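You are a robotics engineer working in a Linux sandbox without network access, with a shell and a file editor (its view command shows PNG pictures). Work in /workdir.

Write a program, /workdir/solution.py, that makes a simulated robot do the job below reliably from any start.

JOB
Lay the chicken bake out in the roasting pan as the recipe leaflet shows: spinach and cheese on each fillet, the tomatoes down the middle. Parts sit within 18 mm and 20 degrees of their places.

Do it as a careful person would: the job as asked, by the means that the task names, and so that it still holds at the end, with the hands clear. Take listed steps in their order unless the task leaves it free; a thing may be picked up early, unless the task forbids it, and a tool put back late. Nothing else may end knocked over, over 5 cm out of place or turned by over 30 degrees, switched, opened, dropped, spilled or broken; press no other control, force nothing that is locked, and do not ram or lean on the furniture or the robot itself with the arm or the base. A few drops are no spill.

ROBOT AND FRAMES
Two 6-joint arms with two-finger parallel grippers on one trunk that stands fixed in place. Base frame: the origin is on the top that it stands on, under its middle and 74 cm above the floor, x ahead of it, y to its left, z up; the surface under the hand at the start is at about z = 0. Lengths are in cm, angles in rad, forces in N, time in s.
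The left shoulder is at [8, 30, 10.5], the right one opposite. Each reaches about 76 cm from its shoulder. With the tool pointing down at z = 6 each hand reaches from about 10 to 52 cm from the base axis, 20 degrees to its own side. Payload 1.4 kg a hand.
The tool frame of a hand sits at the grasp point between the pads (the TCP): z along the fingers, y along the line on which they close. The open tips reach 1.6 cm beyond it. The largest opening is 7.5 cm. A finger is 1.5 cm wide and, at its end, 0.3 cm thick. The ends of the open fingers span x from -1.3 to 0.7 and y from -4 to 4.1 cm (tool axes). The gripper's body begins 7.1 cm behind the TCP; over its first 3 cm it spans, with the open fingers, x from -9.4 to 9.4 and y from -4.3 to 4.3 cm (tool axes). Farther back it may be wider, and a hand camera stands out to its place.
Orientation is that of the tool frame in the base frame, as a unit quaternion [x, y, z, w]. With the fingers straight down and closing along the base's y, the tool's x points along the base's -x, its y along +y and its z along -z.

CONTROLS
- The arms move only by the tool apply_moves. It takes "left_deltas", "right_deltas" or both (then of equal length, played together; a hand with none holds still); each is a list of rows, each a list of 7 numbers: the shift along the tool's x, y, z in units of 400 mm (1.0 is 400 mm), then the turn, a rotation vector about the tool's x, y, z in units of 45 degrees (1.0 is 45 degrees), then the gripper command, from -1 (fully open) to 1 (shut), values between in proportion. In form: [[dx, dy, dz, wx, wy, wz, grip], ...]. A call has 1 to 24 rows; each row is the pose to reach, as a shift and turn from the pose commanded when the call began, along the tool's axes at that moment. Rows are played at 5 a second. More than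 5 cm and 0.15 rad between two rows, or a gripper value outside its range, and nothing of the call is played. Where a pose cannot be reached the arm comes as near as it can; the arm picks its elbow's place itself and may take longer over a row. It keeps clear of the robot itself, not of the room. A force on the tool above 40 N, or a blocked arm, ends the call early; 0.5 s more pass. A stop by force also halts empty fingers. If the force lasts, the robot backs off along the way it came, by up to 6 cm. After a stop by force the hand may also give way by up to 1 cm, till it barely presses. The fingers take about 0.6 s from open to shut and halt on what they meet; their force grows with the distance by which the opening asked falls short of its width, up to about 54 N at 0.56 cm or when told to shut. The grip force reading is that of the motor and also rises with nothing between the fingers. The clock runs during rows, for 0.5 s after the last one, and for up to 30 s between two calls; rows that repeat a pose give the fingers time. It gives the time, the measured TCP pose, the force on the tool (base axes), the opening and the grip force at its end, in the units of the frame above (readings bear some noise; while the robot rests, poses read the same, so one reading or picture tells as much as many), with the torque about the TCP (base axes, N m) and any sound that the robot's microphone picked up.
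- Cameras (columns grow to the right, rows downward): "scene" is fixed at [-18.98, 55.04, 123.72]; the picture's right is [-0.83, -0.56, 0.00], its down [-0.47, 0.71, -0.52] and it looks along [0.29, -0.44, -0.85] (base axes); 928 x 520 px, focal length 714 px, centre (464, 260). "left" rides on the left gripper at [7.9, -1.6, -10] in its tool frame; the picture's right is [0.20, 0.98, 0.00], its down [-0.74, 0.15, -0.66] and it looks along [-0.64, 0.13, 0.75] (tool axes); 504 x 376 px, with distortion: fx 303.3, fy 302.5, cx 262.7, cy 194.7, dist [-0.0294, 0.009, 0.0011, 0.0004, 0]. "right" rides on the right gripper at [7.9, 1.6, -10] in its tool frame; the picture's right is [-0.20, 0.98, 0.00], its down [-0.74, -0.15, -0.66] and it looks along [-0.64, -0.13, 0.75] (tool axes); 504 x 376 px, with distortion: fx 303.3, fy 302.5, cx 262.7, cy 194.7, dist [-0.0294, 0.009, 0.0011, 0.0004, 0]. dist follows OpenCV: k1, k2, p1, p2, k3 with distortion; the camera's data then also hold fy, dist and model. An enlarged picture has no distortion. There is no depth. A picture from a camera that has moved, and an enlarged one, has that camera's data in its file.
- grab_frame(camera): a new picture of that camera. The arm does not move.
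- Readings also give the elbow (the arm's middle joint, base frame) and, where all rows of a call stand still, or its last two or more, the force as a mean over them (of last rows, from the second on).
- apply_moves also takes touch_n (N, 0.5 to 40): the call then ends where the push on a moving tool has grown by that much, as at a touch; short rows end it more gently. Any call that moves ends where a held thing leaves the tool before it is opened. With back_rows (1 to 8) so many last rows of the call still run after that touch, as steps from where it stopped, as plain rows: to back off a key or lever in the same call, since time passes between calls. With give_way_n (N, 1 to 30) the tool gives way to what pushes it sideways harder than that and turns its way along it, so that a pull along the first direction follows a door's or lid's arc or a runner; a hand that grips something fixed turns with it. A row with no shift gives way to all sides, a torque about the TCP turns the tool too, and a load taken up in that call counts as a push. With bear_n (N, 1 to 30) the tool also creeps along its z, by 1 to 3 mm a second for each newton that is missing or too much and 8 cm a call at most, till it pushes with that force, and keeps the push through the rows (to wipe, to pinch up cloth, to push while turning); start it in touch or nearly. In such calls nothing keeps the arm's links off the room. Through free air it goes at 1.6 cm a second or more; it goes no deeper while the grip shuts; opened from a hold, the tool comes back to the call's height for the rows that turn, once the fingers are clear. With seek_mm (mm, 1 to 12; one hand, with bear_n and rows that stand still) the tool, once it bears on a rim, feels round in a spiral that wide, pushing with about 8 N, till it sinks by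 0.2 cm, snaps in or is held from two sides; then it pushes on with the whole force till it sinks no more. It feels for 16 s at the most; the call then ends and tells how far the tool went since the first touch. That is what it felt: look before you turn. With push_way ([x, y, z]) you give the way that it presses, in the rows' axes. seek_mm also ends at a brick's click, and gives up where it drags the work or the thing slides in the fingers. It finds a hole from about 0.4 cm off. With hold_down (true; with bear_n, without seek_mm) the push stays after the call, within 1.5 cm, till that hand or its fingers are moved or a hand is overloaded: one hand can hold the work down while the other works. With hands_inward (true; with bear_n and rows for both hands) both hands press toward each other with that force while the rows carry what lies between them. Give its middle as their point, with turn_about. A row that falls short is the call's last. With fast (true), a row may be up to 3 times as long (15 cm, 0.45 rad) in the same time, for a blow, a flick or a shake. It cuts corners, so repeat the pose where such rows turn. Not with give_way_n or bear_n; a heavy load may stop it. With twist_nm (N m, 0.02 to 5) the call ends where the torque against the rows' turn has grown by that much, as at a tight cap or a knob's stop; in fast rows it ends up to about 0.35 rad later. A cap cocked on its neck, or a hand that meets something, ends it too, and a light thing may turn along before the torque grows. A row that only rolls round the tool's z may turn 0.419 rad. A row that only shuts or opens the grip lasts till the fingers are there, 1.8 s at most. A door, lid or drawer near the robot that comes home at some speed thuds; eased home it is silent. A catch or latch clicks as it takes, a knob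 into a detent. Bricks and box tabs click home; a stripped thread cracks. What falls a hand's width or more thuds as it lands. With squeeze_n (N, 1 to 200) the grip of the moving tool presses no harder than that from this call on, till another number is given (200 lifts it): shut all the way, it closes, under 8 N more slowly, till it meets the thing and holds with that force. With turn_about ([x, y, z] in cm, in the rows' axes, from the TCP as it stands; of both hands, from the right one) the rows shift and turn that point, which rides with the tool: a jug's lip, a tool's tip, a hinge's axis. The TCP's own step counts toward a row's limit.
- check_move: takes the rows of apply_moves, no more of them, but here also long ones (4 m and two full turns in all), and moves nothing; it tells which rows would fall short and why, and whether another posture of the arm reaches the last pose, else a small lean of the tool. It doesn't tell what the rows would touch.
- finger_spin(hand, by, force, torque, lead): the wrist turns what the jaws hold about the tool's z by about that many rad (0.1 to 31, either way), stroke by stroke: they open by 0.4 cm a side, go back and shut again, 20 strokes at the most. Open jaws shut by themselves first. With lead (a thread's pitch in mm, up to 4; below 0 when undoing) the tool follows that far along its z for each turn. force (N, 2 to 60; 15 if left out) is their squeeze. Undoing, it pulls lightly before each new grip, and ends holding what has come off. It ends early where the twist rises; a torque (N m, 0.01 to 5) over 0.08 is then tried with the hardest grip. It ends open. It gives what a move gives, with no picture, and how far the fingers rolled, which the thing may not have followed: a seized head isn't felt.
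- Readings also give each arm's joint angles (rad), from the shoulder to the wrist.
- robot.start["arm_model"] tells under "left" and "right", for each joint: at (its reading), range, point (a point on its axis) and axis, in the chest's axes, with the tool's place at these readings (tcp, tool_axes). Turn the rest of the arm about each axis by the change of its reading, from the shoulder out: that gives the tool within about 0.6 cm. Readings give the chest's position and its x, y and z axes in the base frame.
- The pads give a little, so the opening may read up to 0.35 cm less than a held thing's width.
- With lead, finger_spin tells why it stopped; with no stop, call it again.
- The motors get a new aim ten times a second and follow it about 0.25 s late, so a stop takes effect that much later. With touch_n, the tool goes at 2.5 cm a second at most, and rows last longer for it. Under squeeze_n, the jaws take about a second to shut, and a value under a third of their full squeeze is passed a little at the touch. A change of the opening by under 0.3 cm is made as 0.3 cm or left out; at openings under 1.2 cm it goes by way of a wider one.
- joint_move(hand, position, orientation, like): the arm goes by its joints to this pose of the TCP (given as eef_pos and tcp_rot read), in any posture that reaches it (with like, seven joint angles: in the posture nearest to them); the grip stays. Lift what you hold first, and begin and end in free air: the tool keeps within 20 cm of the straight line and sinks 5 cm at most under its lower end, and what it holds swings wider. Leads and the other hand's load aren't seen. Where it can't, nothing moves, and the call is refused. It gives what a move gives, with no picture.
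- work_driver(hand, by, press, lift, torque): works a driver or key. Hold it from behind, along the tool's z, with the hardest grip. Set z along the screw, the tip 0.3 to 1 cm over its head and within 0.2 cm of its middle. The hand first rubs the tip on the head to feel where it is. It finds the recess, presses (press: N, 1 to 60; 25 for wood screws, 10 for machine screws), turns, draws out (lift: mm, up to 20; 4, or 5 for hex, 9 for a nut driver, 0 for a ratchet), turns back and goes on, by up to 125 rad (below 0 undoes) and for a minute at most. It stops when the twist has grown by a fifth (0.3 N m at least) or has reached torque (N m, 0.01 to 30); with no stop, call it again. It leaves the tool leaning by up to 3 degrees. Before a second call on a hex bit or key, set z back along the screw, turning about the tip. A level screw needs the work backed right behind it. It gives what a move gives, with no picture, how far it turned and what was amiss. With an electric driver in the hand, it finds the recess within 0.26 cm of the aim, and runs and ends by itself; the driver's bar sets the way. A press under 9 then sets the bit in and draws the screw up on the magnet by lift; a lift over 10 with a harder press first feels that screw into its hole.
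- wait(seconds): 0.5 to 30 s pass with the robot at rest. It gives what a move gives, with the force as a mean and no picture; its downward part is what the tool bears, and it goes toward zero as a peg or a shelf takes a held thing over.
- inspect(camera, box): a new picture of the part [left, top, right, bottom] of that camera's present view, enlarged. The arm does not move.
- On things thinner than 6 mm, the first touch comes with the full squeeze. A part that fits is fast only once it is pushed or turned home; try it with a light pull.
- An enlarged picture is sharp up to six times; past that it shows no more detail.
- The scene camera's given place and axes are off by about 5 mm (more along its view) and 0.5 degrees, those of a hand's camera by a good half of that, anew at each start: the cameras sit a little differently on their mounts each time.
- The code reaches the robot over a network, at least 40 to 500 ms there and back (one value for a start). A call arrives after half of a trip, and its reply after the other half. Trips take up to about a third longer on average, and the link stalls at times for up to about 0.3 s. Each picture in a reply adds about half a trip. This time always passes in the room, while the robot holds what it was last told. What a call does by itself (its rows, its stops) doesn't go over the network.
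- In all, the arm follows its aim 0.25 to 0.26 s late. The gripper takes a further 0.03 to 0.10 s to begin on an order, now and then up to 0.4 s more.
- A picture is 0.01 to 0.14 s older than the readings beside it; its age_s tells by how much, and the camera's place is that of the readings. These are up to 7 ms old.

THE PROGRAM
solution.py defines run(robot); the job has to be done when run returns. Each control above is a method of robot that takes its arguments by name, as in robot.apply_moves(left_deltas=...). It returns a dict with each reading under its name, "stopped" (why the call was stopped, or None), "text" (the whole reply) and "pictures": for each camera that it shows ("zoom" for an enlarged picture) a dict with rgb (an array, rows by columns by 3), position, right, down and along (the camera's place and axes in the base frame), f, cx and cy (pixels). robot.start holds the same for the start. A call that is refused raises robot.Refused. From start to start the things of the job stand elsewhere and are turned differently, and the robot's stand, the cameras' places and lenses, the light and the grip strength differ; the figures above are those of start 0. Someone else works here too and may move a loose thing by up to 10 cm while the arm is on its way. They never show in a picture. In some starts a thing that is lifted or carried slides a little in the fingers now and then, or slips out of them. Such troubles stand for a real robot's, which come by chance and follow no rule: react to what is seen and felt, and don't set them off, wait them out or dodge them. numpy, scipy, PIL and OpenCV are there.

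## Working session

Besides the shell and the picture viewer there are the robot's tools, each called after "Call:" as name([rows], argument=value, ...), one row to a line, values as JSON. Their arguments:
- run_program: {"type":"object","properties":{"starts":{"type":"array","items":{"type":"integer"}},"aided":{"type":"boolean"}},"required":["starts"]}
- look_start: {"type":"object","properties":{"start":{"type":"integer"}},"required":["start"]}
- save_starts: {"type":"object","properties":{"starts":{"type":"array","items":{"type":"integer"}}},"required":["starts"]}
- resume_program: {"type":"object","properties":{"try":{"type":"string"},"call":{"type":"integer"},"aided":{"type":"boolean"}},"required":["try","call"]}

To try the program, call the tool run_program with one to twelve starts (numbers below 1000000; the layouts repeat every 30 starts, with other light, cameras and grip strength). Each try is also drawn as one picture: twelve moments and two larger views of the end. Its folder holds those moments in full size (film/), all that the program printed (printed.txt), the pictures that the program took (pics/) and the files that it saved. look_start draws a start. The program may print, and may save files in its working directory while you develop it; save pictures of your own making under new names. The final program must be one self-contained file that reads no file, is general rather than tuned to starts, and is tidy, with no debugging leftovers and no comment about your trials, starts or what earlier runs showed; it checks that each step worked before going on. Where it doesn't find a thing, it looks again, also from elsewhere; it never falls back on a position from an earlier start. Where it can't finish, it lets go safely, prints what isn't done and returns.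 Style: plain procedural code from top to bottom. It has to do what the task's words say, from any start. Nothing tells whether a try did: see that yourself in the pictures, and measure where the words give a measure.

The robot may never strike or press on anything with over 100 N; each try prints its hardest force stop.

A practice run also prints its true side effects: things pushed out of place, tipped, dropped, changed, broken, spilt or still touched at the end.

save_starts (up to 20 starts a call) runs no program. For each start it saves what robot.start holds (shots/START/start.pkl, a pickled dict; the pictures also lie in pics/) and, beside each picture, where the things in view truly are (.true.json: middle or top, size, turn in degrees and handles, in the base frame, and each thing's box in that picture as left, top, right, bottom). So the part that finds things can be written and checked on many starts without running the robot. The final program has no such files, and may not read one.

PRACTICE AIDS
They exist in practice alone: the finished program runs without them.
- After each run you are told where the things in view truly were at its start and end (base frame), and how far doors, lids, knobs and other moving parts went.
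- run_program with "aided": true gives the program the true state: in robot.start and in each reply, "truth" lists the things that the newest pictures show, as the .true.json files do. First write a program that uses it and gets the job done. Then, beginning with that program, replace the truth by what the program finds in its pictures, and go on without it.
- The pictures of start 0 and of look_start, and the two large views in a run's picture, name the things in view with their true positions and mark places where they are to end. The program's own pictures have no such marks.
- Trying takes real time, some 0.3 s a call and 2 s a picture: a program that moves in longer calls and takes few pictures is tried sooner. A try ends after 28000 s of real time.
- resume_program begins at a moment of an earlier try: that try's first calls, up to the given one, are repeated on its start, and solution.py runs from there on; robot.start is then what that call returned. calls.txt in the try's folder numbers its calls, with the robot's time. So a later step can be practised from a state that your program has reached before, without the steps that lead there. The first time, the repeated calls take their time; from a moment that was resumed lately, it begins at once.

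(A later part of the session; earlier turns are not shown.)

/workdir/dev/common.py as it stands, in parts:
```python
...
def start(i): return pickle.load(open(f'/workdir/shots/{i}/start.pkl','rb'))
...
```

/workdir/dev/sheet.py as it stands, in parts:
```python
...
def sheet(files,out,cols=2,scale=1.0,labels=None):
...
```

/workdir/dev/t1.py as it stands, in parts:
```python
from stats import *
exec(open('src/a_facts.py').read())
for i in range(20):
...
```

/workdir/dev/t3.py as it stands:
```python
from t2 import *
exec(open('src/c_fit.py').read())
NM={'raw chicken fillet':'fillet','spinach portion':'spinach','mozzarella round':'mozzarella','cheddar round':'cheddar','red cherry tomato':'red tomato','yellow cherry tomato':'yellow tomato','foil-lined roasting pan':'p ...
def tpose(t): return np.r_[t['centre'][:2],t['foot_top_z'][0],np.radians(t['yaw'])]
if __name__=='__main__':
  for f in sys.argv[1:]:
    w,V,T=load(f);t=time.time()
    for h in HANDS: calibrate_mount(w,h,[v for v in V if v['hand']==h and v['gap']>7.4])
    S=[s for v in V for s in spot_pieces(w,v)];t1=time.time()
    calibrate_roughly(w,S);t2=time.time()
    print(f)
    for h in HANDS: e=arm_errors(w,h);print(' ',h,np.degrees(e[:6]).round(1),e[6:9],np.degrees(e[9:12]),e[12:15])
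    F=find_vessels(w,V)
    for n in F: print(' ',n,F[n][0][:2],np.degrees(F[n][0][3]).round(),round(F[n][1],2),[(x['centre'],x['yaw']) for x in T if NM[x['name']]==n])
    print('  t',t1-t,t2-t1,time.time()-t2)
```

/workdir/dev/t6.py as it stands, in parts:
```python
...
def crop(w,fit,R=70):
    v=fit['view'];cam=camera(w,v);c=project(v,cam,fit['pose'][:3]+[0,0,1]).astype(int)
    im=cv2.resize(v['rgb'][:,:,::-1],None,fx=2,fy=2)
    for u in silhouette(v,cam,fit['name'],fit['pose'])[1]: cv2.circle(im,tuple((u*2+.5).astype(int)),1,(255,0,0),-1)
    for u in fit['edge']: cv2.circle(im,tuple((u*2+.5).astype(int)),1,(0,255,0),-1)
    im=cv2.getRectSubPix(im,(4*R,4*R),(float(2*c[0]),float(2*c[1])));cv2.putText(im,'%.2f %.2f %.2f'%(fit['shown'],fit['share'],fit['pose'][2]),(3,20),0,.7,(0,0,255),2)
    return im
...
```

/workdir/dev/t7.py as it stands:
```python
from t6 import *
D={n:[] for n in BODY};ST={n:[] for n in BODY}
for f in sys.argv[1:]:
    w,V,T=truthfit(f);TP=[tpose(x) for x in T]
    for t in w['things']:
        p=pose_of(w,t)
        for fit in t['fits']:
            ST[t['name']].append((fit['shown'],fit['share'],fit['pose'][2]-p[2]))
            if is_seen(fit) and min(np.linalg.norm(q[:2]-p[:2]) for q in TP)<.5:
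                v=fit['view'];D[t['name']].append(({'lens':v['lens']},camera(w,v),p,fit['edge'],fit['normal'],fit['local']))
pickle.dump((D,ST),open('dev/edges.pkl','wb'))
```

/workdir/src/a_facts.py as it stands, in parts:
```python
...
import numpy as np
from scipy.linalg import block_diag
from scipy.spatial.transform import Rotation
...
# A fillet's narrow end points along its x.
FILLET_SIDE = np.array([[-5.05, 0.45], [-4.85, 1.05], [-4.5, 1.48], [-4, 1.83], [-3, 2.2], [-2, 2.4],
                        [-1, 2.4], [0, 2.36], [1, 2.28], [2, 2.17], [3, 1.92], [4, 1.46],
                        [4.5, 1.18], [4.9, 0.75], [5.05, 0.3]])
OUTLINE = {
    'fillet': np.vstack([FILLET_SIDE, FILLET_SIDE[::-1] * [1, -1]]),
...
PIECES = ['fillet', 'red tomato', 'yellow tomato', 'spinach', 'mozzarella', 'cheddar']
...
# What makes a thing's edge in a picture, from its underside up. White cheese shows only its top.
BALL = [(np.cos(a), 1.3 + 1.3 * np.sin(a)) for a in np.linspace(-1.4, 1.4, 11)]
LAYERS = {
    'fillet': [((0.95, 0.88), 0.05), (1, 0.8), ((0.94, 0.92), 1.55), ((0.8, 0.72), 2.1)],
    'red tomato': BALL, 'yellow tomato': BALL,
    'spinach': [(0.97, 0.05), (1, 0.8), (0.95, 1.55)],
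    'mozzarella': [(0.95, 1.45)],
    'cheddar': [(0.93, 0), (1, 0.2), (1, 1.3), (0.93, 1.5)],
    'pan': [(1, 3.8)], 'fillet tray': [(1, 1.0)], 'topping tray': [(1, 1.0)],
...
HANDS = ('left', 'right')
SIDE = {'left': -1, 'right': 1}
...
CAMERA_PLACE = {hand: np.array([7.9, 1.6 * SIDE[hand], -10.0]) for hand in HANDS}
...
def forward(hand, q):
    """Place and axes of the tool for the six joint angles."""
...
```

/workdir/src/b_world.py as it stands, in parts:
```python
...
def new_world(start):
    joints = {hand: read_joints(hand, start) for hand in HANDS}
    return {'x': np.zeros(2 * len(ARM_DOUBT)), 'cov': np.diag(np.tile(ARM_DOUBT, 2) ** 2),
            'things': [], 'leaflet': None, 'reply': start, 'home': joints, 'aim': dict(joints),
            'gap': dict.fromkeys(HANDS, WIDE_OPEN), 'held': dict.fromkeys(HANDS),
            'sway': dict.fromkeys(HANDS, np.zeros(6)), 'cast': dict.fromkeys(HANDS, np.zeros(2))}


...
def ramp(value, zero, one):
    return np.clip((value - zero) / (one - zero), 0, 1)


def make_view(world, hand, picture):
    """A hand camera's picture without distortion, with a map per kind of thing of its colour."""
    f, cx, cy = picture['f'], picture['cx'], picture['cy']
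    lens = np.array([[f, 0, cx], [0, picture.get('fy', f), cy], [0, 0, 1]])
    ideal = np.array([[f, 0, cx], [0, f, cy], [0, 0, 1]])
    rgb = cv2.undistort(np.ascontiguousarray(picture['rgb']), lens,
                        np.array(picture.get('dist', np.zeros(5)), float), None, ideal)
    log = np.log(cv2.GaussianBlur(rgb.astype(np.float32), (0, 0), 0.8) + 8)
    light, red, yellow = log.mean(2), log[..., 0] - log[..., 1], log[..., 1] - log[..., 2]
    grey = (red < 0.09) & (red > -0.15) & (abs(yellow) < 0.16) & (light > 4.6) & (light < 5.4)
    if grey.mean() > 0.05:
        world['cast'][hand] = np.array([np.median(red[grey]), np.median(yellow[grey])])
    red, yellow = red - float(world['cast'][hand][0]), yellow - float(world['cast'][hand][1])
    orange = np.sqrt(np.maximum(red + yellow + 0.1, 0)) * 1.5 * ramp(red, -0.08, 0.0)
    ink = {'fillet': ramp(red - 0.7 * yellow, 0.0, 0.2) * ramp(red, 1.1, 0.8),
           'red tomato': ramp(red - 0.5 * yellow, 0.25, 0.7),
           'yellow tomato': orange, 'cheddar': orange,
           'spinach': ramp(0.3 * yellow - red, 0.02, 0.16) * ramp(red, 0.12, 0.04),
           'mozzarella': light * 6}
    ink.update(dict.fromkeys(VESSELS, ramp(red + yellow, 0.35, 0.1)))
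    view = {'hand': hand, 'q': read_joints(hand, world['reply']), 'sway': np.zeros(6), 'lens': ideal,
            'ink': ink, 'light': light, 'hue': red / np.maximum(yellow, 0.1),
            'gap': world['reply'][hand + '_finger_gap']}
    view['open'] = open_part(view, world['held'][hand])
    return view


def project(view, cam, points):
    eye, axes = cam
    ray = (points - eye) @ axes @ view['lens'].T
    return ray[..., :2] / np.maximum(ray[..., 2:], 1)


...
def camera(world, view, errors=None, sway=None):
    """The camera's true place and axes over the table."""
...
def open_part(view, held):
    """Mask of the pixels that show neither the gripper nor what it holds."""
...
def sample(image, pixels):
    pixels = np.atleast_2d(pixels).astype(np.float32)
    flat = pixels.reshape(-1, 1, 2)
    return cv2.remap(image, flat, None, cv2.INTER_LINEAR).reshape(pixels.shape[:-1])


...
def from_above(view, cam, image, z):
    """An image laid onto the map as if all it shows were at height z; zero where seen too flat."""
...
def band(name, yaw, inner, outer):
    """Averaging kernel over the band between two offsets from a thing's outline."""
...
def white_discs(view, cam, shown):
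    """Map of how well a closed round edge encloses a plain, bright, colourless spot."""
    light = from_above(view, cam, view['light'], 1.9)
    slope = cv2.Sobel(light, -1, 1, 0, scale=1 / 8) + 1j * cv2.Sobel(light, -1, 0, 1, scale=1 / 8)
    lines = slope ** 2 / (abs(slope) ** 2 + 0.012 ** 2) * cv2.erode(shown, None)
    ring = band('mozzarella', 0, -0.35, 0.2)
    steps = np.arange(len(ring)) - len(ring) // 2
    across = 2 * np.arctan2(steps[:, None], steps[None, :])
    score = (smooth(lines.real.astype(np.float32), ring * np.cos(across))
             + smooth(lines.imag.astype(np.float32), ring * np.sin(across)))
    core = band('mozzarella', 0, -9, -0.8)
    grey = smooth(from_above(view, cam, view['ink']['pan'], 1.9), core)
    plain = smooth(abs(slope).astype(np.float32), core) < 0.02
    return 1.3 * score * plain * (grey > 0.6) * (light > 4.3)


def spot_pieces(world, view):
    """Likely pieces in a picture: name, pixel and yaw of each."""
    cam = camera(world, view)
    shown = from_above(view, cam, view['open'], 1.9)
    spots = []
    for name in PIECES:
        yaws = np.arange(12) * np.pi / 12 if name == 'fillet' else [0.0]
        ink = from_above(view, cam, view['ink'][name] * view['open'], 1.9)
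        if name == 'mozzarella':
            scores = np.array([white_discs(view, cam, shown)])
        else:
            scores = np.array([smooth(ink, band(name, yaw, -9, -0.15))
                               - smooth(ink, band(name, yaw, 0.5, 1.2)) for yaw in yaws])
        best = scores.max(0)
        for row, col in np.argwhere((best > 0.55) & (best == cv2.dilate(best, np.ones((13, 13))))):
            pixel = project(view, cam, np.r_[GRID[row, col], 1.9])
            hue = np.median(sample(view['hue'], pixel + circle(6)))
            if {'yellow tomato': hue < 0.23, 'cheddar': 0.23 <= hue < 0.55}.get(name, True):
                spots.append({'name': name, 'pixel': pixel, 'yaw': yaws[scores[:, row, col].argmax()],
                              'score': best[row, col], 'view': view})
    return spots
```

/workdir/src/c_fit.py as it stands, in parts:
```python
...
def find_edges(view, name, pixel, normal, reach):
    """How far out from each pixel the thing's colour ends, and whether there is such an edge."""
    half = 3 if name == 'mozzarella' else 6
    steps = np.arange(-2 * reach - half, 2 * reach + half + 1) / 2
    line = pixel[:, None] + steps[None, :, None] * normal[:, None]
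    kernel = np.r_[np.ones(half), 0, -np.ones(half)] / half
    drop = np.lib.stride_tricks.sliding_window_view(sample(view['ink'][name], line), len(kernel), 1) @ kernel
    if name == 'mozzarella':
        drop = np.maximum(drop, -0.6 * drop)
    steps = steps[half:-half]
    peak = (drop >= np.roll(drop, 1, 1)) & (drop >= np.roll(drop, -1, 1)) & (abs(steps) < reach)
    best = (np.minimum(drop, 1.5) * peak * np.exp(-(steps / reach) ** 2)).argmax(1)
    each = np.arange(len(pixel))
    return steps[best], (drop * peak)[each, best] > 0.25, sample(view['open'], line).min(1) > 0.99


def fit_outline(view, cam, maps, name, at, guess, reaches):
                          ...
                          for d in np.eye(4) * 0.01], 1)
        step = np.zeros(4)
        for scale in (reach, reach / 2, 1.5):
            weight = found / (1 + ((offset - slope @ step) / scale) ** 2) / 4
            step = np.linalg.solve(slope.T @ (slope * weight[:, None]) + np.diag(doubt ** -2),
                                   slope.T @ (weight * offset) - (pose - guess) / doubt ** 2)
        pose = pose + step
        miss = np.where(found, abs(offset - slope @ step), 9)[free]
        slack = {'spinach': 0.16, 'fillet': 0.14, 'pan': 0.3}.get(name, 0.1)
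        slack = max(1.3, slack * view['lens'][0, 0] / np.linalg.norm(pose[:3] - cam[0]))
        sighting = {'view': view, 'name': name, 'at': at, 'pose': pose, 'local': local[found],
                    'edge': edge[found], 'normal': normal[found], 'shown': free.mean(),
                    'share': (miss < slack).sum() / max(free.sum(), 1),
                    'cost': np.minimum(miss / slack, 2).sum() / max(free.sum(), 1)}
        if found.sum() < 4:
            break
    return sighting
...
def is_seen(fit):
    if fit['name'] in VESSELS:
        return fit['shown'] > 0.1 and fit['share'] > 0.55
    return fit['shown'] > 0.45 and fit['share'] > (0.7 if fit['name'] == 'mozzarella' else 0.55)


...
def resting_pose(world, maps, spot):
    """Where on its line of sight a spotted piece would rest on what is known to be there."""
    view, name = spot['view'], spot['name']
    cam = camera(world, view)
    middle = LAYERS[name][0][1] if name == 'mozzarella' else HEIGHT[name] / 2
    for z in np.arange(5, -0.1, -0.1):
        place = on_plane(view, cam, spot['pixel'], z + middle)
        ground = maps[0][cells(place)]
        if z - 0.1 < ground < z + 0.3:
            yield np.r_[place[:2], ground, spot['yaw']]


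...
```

```bash
cd /workdir; python - <<'E'
import re
s=open('src/a_facts.py').read()
i=s.index('FILLET_SIDE =');j=s.index('OUTLINE = {')
s=s[:i]+'''FILLET_SIDE = np.array([[-5.05, 0.6], [-4.85, 1.15], [-4.5, 1.5], [-4, 1.83], [-3, 2.21], [-2, 2.41],
                        [-1, 2.4], [0, 2.34], [1, 2.26], [2, 2.16], [3, 1.92], [4, 1.48],
                        [4.5, 1.2], [4.9, 0.8], [5.05, 0.35]])
'''+s[j:]
s=s.replace("[((0.95, 0.88), 0.05), (1, 0.8), ((0.94, 0.92), 1.55), ((0.8, 0.72), 2.1)]","[(0.9, 0.05), (1, 0.8), (0.93, 1.55), ((0.76, 0.67), 2.1)]")
s=s.replace("(np.cos(a), 1.3 + 1.3 * np.sin(a))","(0.96 * np.cos(a), 1.3 + 1.33 * np.sin(a))")
s=s.replace("[(0.97, 0.05), (1, 0.8), (0.95, 1.55)]","[(0.9, 0.1), (0.99, 0.8), (0.93, 1.5)]")
s=s.replace("[(0.95, 1.45)]","[(0.96, 1.35)]")
s=s.replace("[(0.93, 0), (1, 0.2), (1, 1.3), (0.93, 1.5)]","[(0.9, 0), (0.99, 0.45), (0.99, 1.25), (0.92, 1.48)]")
open('src/a_facts.py','w').write(s)
s=open('src/b_world.py').read()
s=s.replace("""           'spinach': ramp(0.3 * yellow - red, 0.02, 0.16) * ramp(red, 0.12, 0.04),
""","""           'spinach': cv2.morphologyEx(green, cv2.MORPH_CLOSE, np.ones((5, 5))),
""")
s=s.replace("""    ink = {'fillet'""","""    green = ramp(0.3 * yellow - red, 0.03, 0.16) * ramp(red, 0.12, 0.04) * ramp(light, 5.2, 4.8)
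    ink = {'fillet'""")
s=s.replace("""    view = {'hand'""","""    dark = -cv2.morphologyEx(light, cv2.MORPH_OPEN, np.ones((5, 5)))
    edge = dict(ink, spinach=0.6 * (ink['spinach'] + dark), mozzarella=6 * light)
    view = {'hand'""")
s=s.replace("""np.ones((5, 5))),
           'mozzarella': light * 6}""","np.ones((5, 5)))}")
s=s.replace("'ink': ink, 'light'","'ink': ink, 'edge': edge, 'light'")
s=s.replace("""        ink = from_above(view, cam, view['ink'][name] * view['open'], 1.9)
        if name == 'mozzarella':
            scores = np.array([white_discs(view, cam, shown)])
        else:
""","""        if name == 'mozzarella':
            scores = np.array([white_discs(view, cam, shown)])
        else:
            ink = from_above(view, cam, view['ink'][name] * view['open'], 1.9)
""")
s=s.replace("band('mozzarella', 0, -9, -0.8)","band('mozzarella', 0, -9, -1.1)").replace("core) < 0.02","core) < 0.025")
open('src/b_world.py','w').write(s)
s=open('src/c_fit.py').read()
s=s.replace("sample(view['ink'][name], line)","sample(view['edge'][name], line)")
s=s.replace("{'spinach': 0.16, 'fillet': 0.14, 'pan': 0.3}.get(name, 0.1)","{'spinach': 0.22, 'fillet': 0.18, 'pan': 0.3}.get(name, 0.14)")
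s=s.replace("""            yield np.r_[place[:2], ground, spot['yaw']]
""","""            for yaw in (0, np.pi) if name == 'fillet' else (0,):
                yield np.r_[place[:2], ground, spot['yaw'] + yaw]
""")
open('src/c_fit.py','w').write(s)
s=open('dev/t7.py').read()
s=s.replace("for f in sys","CR=[]\nfor f in sys").replace("            if is_seen(fit) and","            if t['name'] in PIECES and fit['shown']>.6 and fit['share']<.72: CR.append((fit['share'],t['name'],crop(w,fit,40)))\n            if is_seen(fit) and")
s+="sheet([c[2] for c in sorted(CR,key=lambda c:c[:2])[:40]],'dev/a.png',cols=10)\n"
open('dev/t7.py','w').write(s)
E
python dev/t7.py runs/007_*/log.pkl; python dev/t8.py
```

```text
fillet 127 share pct [0.76 0.95 0.97 1.  ] dz [0.01 0.23 0.42]
    0.52 0.35 [0.64 1.2  1.59 1.87 2.17 2.38 2.34 2.3  2.26 2.22 1.91 1.46 1.19 0.78 0.35 0.71 1.11 1.44 1.76 2.24 2.43 2.46 2.34 2.23 2.09 1.9  1.5  1.2  0.84 0.32 0.89
 0.89 0.93 0.92 0.73 0.64 1.   1.   0.38]
red tomato 83 share pct [0.83 0.95 1.   1.  ] dz [-0.35 -0.07  0.09]
    0.8 0.26 [ 1.43  1.28  1.44 -0.7 ]
yellow tomato 73 share pct [0.89 0.95 1.   1.  ] dz [-0.19 -0.02  0.11]
    0.59 0.17 [ 1.41  1.29  1.37 -0.36]
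spinach 190 share pct [0.78 0.84 0.89 0.96] dz [-0.32 -0.07  0.3 ]
    0.7 0.67 [ 0.9   1.    0.95  0.14  0.77  1.43 -0.2 ]
mozzarella 90 share pct [0.46 0.57 0.65 0.93] dz [-0.1   0.13  0.26]
    0.55 0.41 [0.91 1.31 1.24]
cheddar 82 share pct [0.84 0.93 1.   1.  ] dz [-0.28 -0.01  0.18]
    0.29 0.25 [ 0.9   1.    0.99  0.94  0.01  0.55  1.31  1.46 -0.18]
pan 91 share pct [0.88 0.96 1.   1.  ] dz [-0.06  0.03  0.29]
    0.7 0.69 [30.96 22.93  2.53  3.83  0.36]
fillet tray 62 share pct [0.96 1.   1.   1.  ] dz [-0.03  0.03  0.18]
topping tray 83 share pct [0.54 0.82 0.94 1.  ] dz [-0.13  0.01  0.17]
    0.37 0.37 [23.99 29.02  1.72  0.95  0.07]
```

View /workdir/dev/a.png

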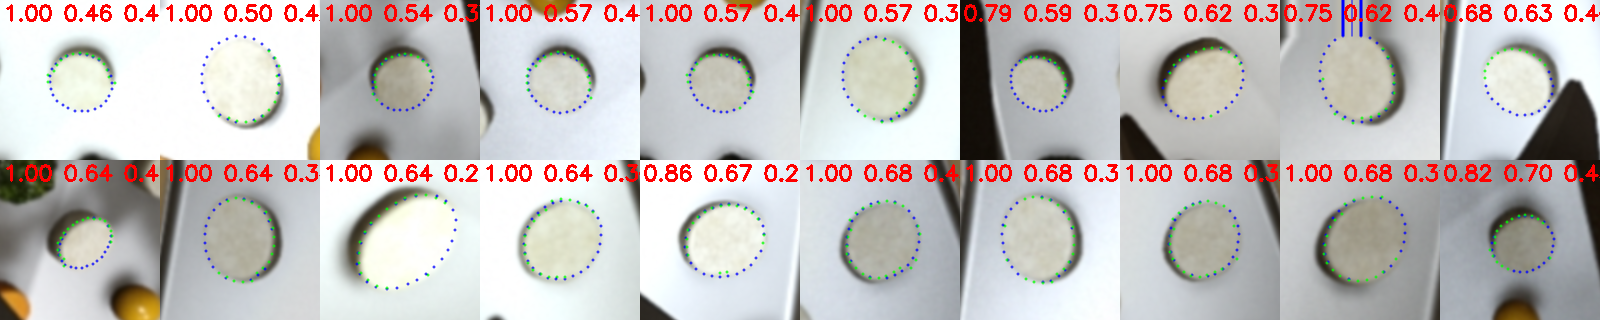

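```bash
cd /workdir; python - <<'E'
s=open('src/b_world.py').read()
s=s.replace("""    edge = dict(ink, spinach=0.6 * (ink['spinach'] + dark), mozzarella=6 * light)
""","""    edge = {name: [image] for name, image in ink.items()}
    edge.update(spinach=[0.6 * (ink['spinach'] + dark)],
                mozzarella=[6 * light, -3.5 * light, 10 * yellow * ramp(yellow, 0.3, 0.15)])
""")
open('src/b_world.py','w').write(s)
s=open('src/c_fit.py').read()
i=s.index("    drop = np.lib");j=s.index("    steps = steps[half:-half]")
s=s[:i]+"""    drop = np.max([sliding_window_view(sample(image, line), len(kernel), 1) @ kernel
                   for image in view['edge'][name]], 0)
"""+s[j:]
s=s.replace("(0.7 if fit['name'] == 'mozzarella' else 0.55)","0.68")
open('src/c_fit.py','w').write(s)
s=open('src/a_facts.py').read()
s=s.replace("from scipy.linalg","from numpy.lib.stride_tricks import sliding_window_view\nfrom scipy.linalg")
open('src/a_facts.py','w').write(s)
E
(python dev/t7.py runs/007_*/log.pkl; python dev/t8.py | grep -A1 moz) & python dev/t5.py runs/007_*/log.pkl | grep -v tray | grep -v '^   left\|^   right'; wait
```

```text
runs/007_start10/log.pkl 19
   extra red tomato [ 18.1  -36.91   0.    -0.  ] 2 0
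   gauge [-0.09 -0.1 ] 0.09 leaflet [52.25 15.5   0.    0.03]
   pan 1.1/13/0; fil 0.8/7/0 y0 v4.1; fil 1.0/8/0 y0 v2.6; fil 1.2/4/0 y1 v2.6; fil 1.3/4/0 y1 v0.9; red 0.6/7/0; yel 0.9/7/0; yel 0.9/2/0; spi 0.6/6/0; spi 0.5/9/0; spi 0.6/8/0; spi 0.3/4/0; moz 0.4/8/0; moz 0.3/7/0; che 0.3/8/0; che 1.1/2/0;
runs/007_start12/log.pkl 18
   gauge [-0.12 -0.1 ] 0.03 leaflet [52.75 13.5   0.    0.  ]
   pan 1.2/16/0; top 0.2/15/0; fil 0.7/4/0 y0 v1.5; fil 0.8/5/0 y0 v2.6; fil 0.9/6/0 y0 v3.6; fil 0.7/3/0 y-0 v0.5; red 0.8/10/0; red 0.8/5/0; yel 0.7/8/0; yel 0.6/5/0; spi 0.4/6/0; spi 0.4/12/0; spi 0.2/10/0; spi 0.8/10/0; moz 0.2/8/0; moz 0.1/5/0; che 0.2/13/0; che 1.1/5/0;
runs/007_start13/log.pkl 19
   extra red tomato [ 22.96 -42.93   0.41   0.  ] 3 0
   gauge [-0.    0.05] -0.25 leaflet [53.25 -2.    0.    0.  ]
   pan 0.3/14/0; fil 1.8/9/0 y1 v4.4; fil 1.5/8/0 y1 v3.8; fil 1.3/5/0 y1 v2.7; fil 1.0/5/0 y1 v2.1; red 1.1/8/0; yel 0.4/7/0; yel 0.2/4/0; spi 0.9/3/1; spi 0.7/8/0; spi 0.6/7/0; spi 0.9/8/0; moz 0.6/9/0; moz 0.1/4/0; che 0.6/3/0; che 0.9/9/0;
runs/007_start16/log.pkl 20
   gauge [-0.1  -0.16] 0.03 leaflet [53.5   4.75  0.    0.  ]
   pan 1.2/13/0; top 0.4/10/0; fil 1.8/8/0 y1 v3.9; fil 1.2/7/0 y0 v3.7; fil 2.0/6/0 y-0 v1.7; fil 1.1/6/0 y0 v1.8; red 0.9/4/0; red 0.8/7/0; yel 0.9/7/0; yel 0.7/4/0; spi 1.0/6/0; spi 0.8/7/0; spi 0.9/8/0; spi 0.3/5/0; moz 0.2/8/0; moz 0.2/7/0; che 0.5/8/0; che 1.6/2/0;
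runs/007_start2/log.pkl 20
   extra red tomato [ 27.32 -34.9    0.41  -0.  ] 4 0
   gauge [ 0.06 -0.12] 0.07 leaflet [54.5  -4.25  0.    0.03]
   pan 0.7/11/0; fil 2.1/6/0 y-0 v1.9; fil 2.2/8/0 y-0 v4.1; fil 1.3/7/0 y0 v3.9; fil 1.8/4/0 y0 v2.0; red 1.1/9/0; yel 0.9/6/0; yel 0.8/3/0; spi 1.3/7/0; spi 1.2/11/0; spi 1.0/8/0; spi 0.6/3/0; moz 0.4/7/0; moz 0.4/6/0; che 0.8/8/0; che 0.5/2/0;
runs/007_start4/log.pkl 17
   extra red tomato [ 26.05 -27.17   0.39   0.  ] 6 0
   gauge [-0.02  0.16] -0.21 leaflet [53.5 14.5  0.   0. ]
   pan 0.6/13/0; fil 0.5/4/0 y0 v1.5; fil 1.8/4/0 y1 v1.9; fil 1.7/6/0 y0 v3.2; fil 1.3/3/0 y1 v1.0; red 1.0/12/0; yel 1.0/5/0; yel 1.0/8/0; spi 0.7/5/0; spi 0.4/9/0; spi 0.6/11/0; spi 0.4/10/0; moz 0.3/5/0; moz 0.2/8/0; che 0.7/12/0; che 1.6/5/0;
runs/007_start9/log.pkl 18
   extra red tomato [  9.79 -17.01   0.01  -0.  ] 4 0
   gauge [-0.08  0.32] -0.23 leaflet [54.  19.5  0.   0. ]
   pan 0.8/14/0; fil 1.0/2/0 y-0 v0.8; fil 1.3/4/0 y-0 v1.2; fil 1.4/4/0 y0 v2.6; fil 1.8/3/0 y-0 v0.9; red 1.5/11/0; yel 1.1/7/0; yel 1.6/2/0; spi 0.4/5/0; spi 0.3/4/0; spi 0.2/8/0; spi 0.5/10/0; moz 0.5/6/0; moz 0.2/10/0; che 0.5/10/0; che 3.8/5/0;
mozzarella 90 share pct [0.68 0.84 0.92 0.96] dz [-0.09  0.13  0.25]
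    0.47 0.39 [0.91 1.31 1.07]
```

```bash
cd /workdir
cat > dev/t9.py <<'E'
from t5 import *
s=start(0);w=new_world(s)
def cover(h,q):
    v={'hand':h,'q':q,'sway':np.zeros(6),'gap':7.5,'light':np.zeros((376,504)),'lens':np.array([[303.3,0,262.7],[0,303.3,194.7],[0,0,1]])}
    m=open_part(v,None);return cv2.erode((from_above(v,camera(w,v),m,1.5)>.9).astype(np.uint8),cv2.getStructuringElement(cv2.MORPH_ELLIPSE,(21,21)))
def post(h,a,rest): sd=SIDE[h];return np.array([sd*np.radians(a),*rest[:3],sd*rest[3],sd*rest[4]])
SETS={'old':[((-65,-40,-15,10,35),(.05,1.6,1.45,-.4,1.57)),((55,30,5,-20),(.15,1.5,1.4,0,0)),((-20,5,30,55,75),(.05,1.6,1.45,.4,-1.57))],
'new':[((-60,-35,-10,15,40),(-.25,1.95,1.42,-.35,1.57)),((50,25,0,-25),(.25,1.3,1.42,0,0)),((-35,-10,15,40),(.3,1.35,1.42,.35,-1.57)),((65,40,15,-10),(-.2,1.9,1.42,.35,-1.57))],
'new2':[((-65,-40,-15,10,35,60),(-.1,1.8,1.42,-.35,1.57)),((50,25,0,-25),(.2,1.35,1.42,0,0)),((-20,0,20,40,60,80),(.05,1.6,1.42,.35,-1.57))]}
ims=[]
for n,S in SETS.items():
    C=sum(cover(h,post(h,a,r)) for h in HANDS for A,r in S for a in A)
    for A,r in S:
        t,R=forward('right',post('right',0,r));P=np.array([[-9.4,y,-6.5] for y in (-4.5,4.5)]+[[0,y,1.6] for y in (-4,4)]+[[9.5,1.6,-10]])@R.T+t;print(n,t,'max r',np.hypot(*(P[:,:2]-[6,-30]).T).max().round(1),'min z',P[:,2].min().round(1),'eye',t+R@CAMERA_PLACE['right'])
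    im=cv2.applyColorMap((np.minimum(C,6)*42).astype(np.uint8),cv2.COLORMAP_JET)
    for x in range(0,70,10): cv2.line(im,(int((x+4)*4),0),(int((x+4)*4),600),(255,255,255),1)
    for y in range(-60,80,30): cv2.line(im,(0,(y+68)*4),(300,(y+68)*4),(255,255,255),1)
    ims.append(np.ascontiguousarray(im.transpose(1,0,2)[::-1,::-1]))
sheet(ims,'dev/a.png',cols=2)
E
python dev/t9.py
```

```text
old [ 35.08 -19.47  19.92] max r 35.0 min z 18.3 eye [ 36.16 -16.09  32.27]
old [ 34.66 -30.    16.31] max r 37.7 min z 14.7 eye [ 25.87 -28.4   25.55]
old [ 35.08 -40.53  19.92] max r 35.0 min z 18.3 eye [ 32.97 -43.91  32.13]
new [ 26.99 -20.16  17.36] max r 27.1 min z 15.8 eye [ 28.33 -16.17  29.5 ]
new [ 38.67 -30.    18.16] max r 41.1 min z 16.6 eye [ 29.17 -28.4   26.66]
new [ 42.23 -39.84  18.31] max r 41.6 min z 16.5 eye [ 39.76 -43.83  30.26]
new [ 28.28 -39.84  17.66] max r 28.3 min z 16.1 eye [ 26.41 -43.83  29.72]
new2 [ 30.89 -20.16  18.05] max r 30.7 min z 16.5 eye [ 32.22 -16.17  30.19]
new2 [ 37.38 -30.    18.45] max r 39.8 min z 16.9 eye [ 27.89 -28.4   26.96]
new2 [ 35.75 -39.84  19.45] max r 35.4 min z 17.7 eye [ 33.28 -43.83  31.41]
```

View /workdir/dev/a.png

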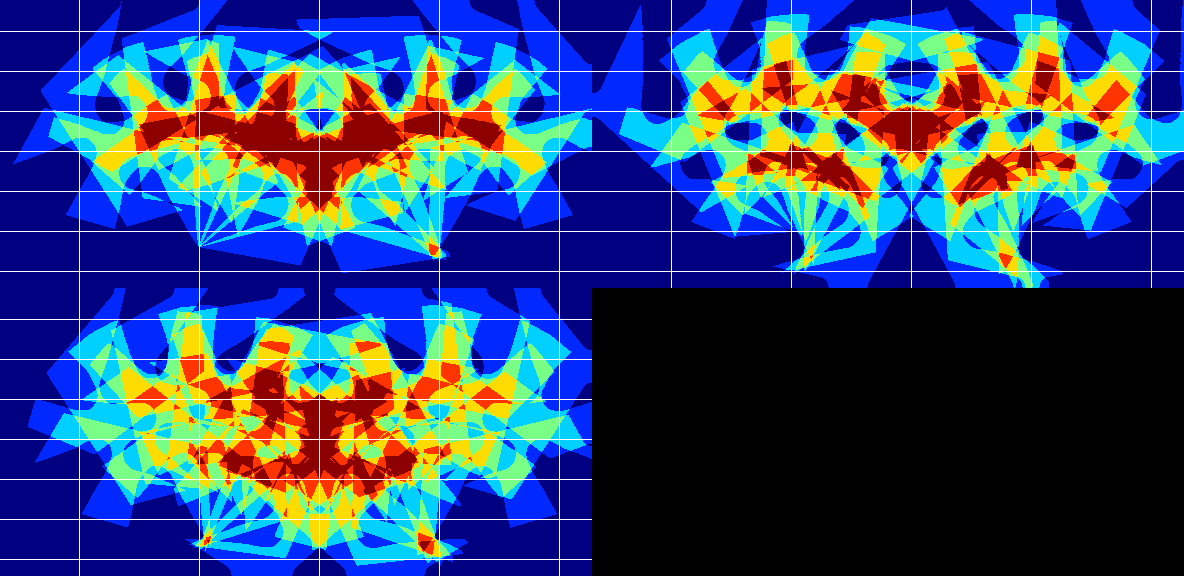

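```bash
cd /workdir; cat > dev/t10.py <<'E'
from t5 import *
s=start(0);w=new_world(s);rng=np.random.default_rng(0)
lens=np.array([[303.3,0,262.7],[0,303.3,194.7],[0,0,1]])
V={h:{'hand':h,'sway':np.zeros(6),'gap':7.5,'light':np.zeros((376,504)),'lens':lens} for h in HANDS}
M={h:cv2.erode(open_part(V[h],None),np.ones((41,41))) for h in HANDS}
G=np.array([[x,y,1.5] for x in np.arange(8,57,1.5) for y in np.arange(-56,67,1.5) if min(np.hypot(x-6,y-30),np.hypot(x-6,y+30))>7 and (x>16 or y<15) and min(np.hypot(x-6,y-30),np.hypot(x-6,y+30))<56 and (x<51 or y<-15)])
def post(h,a,rest): sd=SIDE[h];return np.array([sd*np.radians(a),*rest[:3],sd*rest[3],sd*rest[4]])
def cov(sw):
    a0,a1,n,*r=sw;t,R=forward('right',post('right',0,r));P=np.array([[-9.4,y,-6.5] for y in (-4.5,4.5)]+[[0,y,1.6] for y in (-4,4)]+[[9.5,1.6,-10]])@R.T+t
    if np.hypot(*(P[:,:2]-[6,-30]).T).max()>42 or P[:,2].min()<14 or r[2]>1.42 or abs(r[4])>1.9 or min(a0,a1)<-65 or max(a0,a1)>75 or r[0]<-.35: return None
    C=0
    for h in HANDS:
        for a in np.linspace(a0,a1,int(n)):
            V[h]['q']=post(h,a,r);cam=camera(w,V[h]);d=np.linalg.norm(G[:,:2]-cam[0][:2],axis=1)/(cam[0][2]-1.5)
            C=C+sample(M[h],project(V[h],cam,G))*ramp(d,1.35,.8)
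    return C
S=[np.array(x,float) for x in [(-60,60,6,-.1,1.8,1.42,-.35,1.57),(50,-25,5,.2,1.35,1.42,0,0),(-20,70,6,.05,1.6,1.42,.35,-1.57)]]
C=[cov(x) for x in S];sc=lambda C:np.exp(-sum(C)*.9).mean();best=sc(C)
for it in range(9000):
    k=it%3;x=S[k]+rng.normal(size=8)*[6,6,0,.08,.1,.05,.1,.25]*(rng.random(8)<.5)*rng.choice([.3,1,2]);x=np.r_[x[:3].round(),(x[3:]*20).round()/20];c=cov(x)
    if c is None: continue
    C2=list(C);C2[k]=c
    if sc(C2)<best: best=sc(C2);C=C2;S[k]=x
print(best,S,np.percentile(sum(C),[0,1,5,25,50]));print(G[sum(C)<1.2][:,:2].tolist())
E
python dev/t10.py
```

```text
0.03299360918426666 [array([-63.  ,  68.  ,   6.  ,  -0.35,   1.75,   1.4 ,  -0.2 ,   1.35]), array([ 36.  , -62.  ,   5.  ,  -0.3 ,   1.4 ,   1.4 ,  -0.  ,   1.65]), array([-50.  ,  74.  ,   6.  ,  -0.35,   1.55,   1.4 ,   0.25,  -1.9 ])] [0.98 1.69 2.41 3.77 4.43]
[[8.0, -56.0], [8.0, -54.5], [8.0, -53.0], [8.0, -51.5], [8.0, -50.0], [8.0, -48.5], [8.0, -47.0], [8.0, -45.5], [8.0, -23.0], [8.0, -21.5], [9.5, -56.0], [9.5, -54.5], [9.5, -53.0], [9.5, -47.0], [9.5, -45.5], [9.5, -41.0], [11.0, -54.5], [12.5, -54.5]]
```

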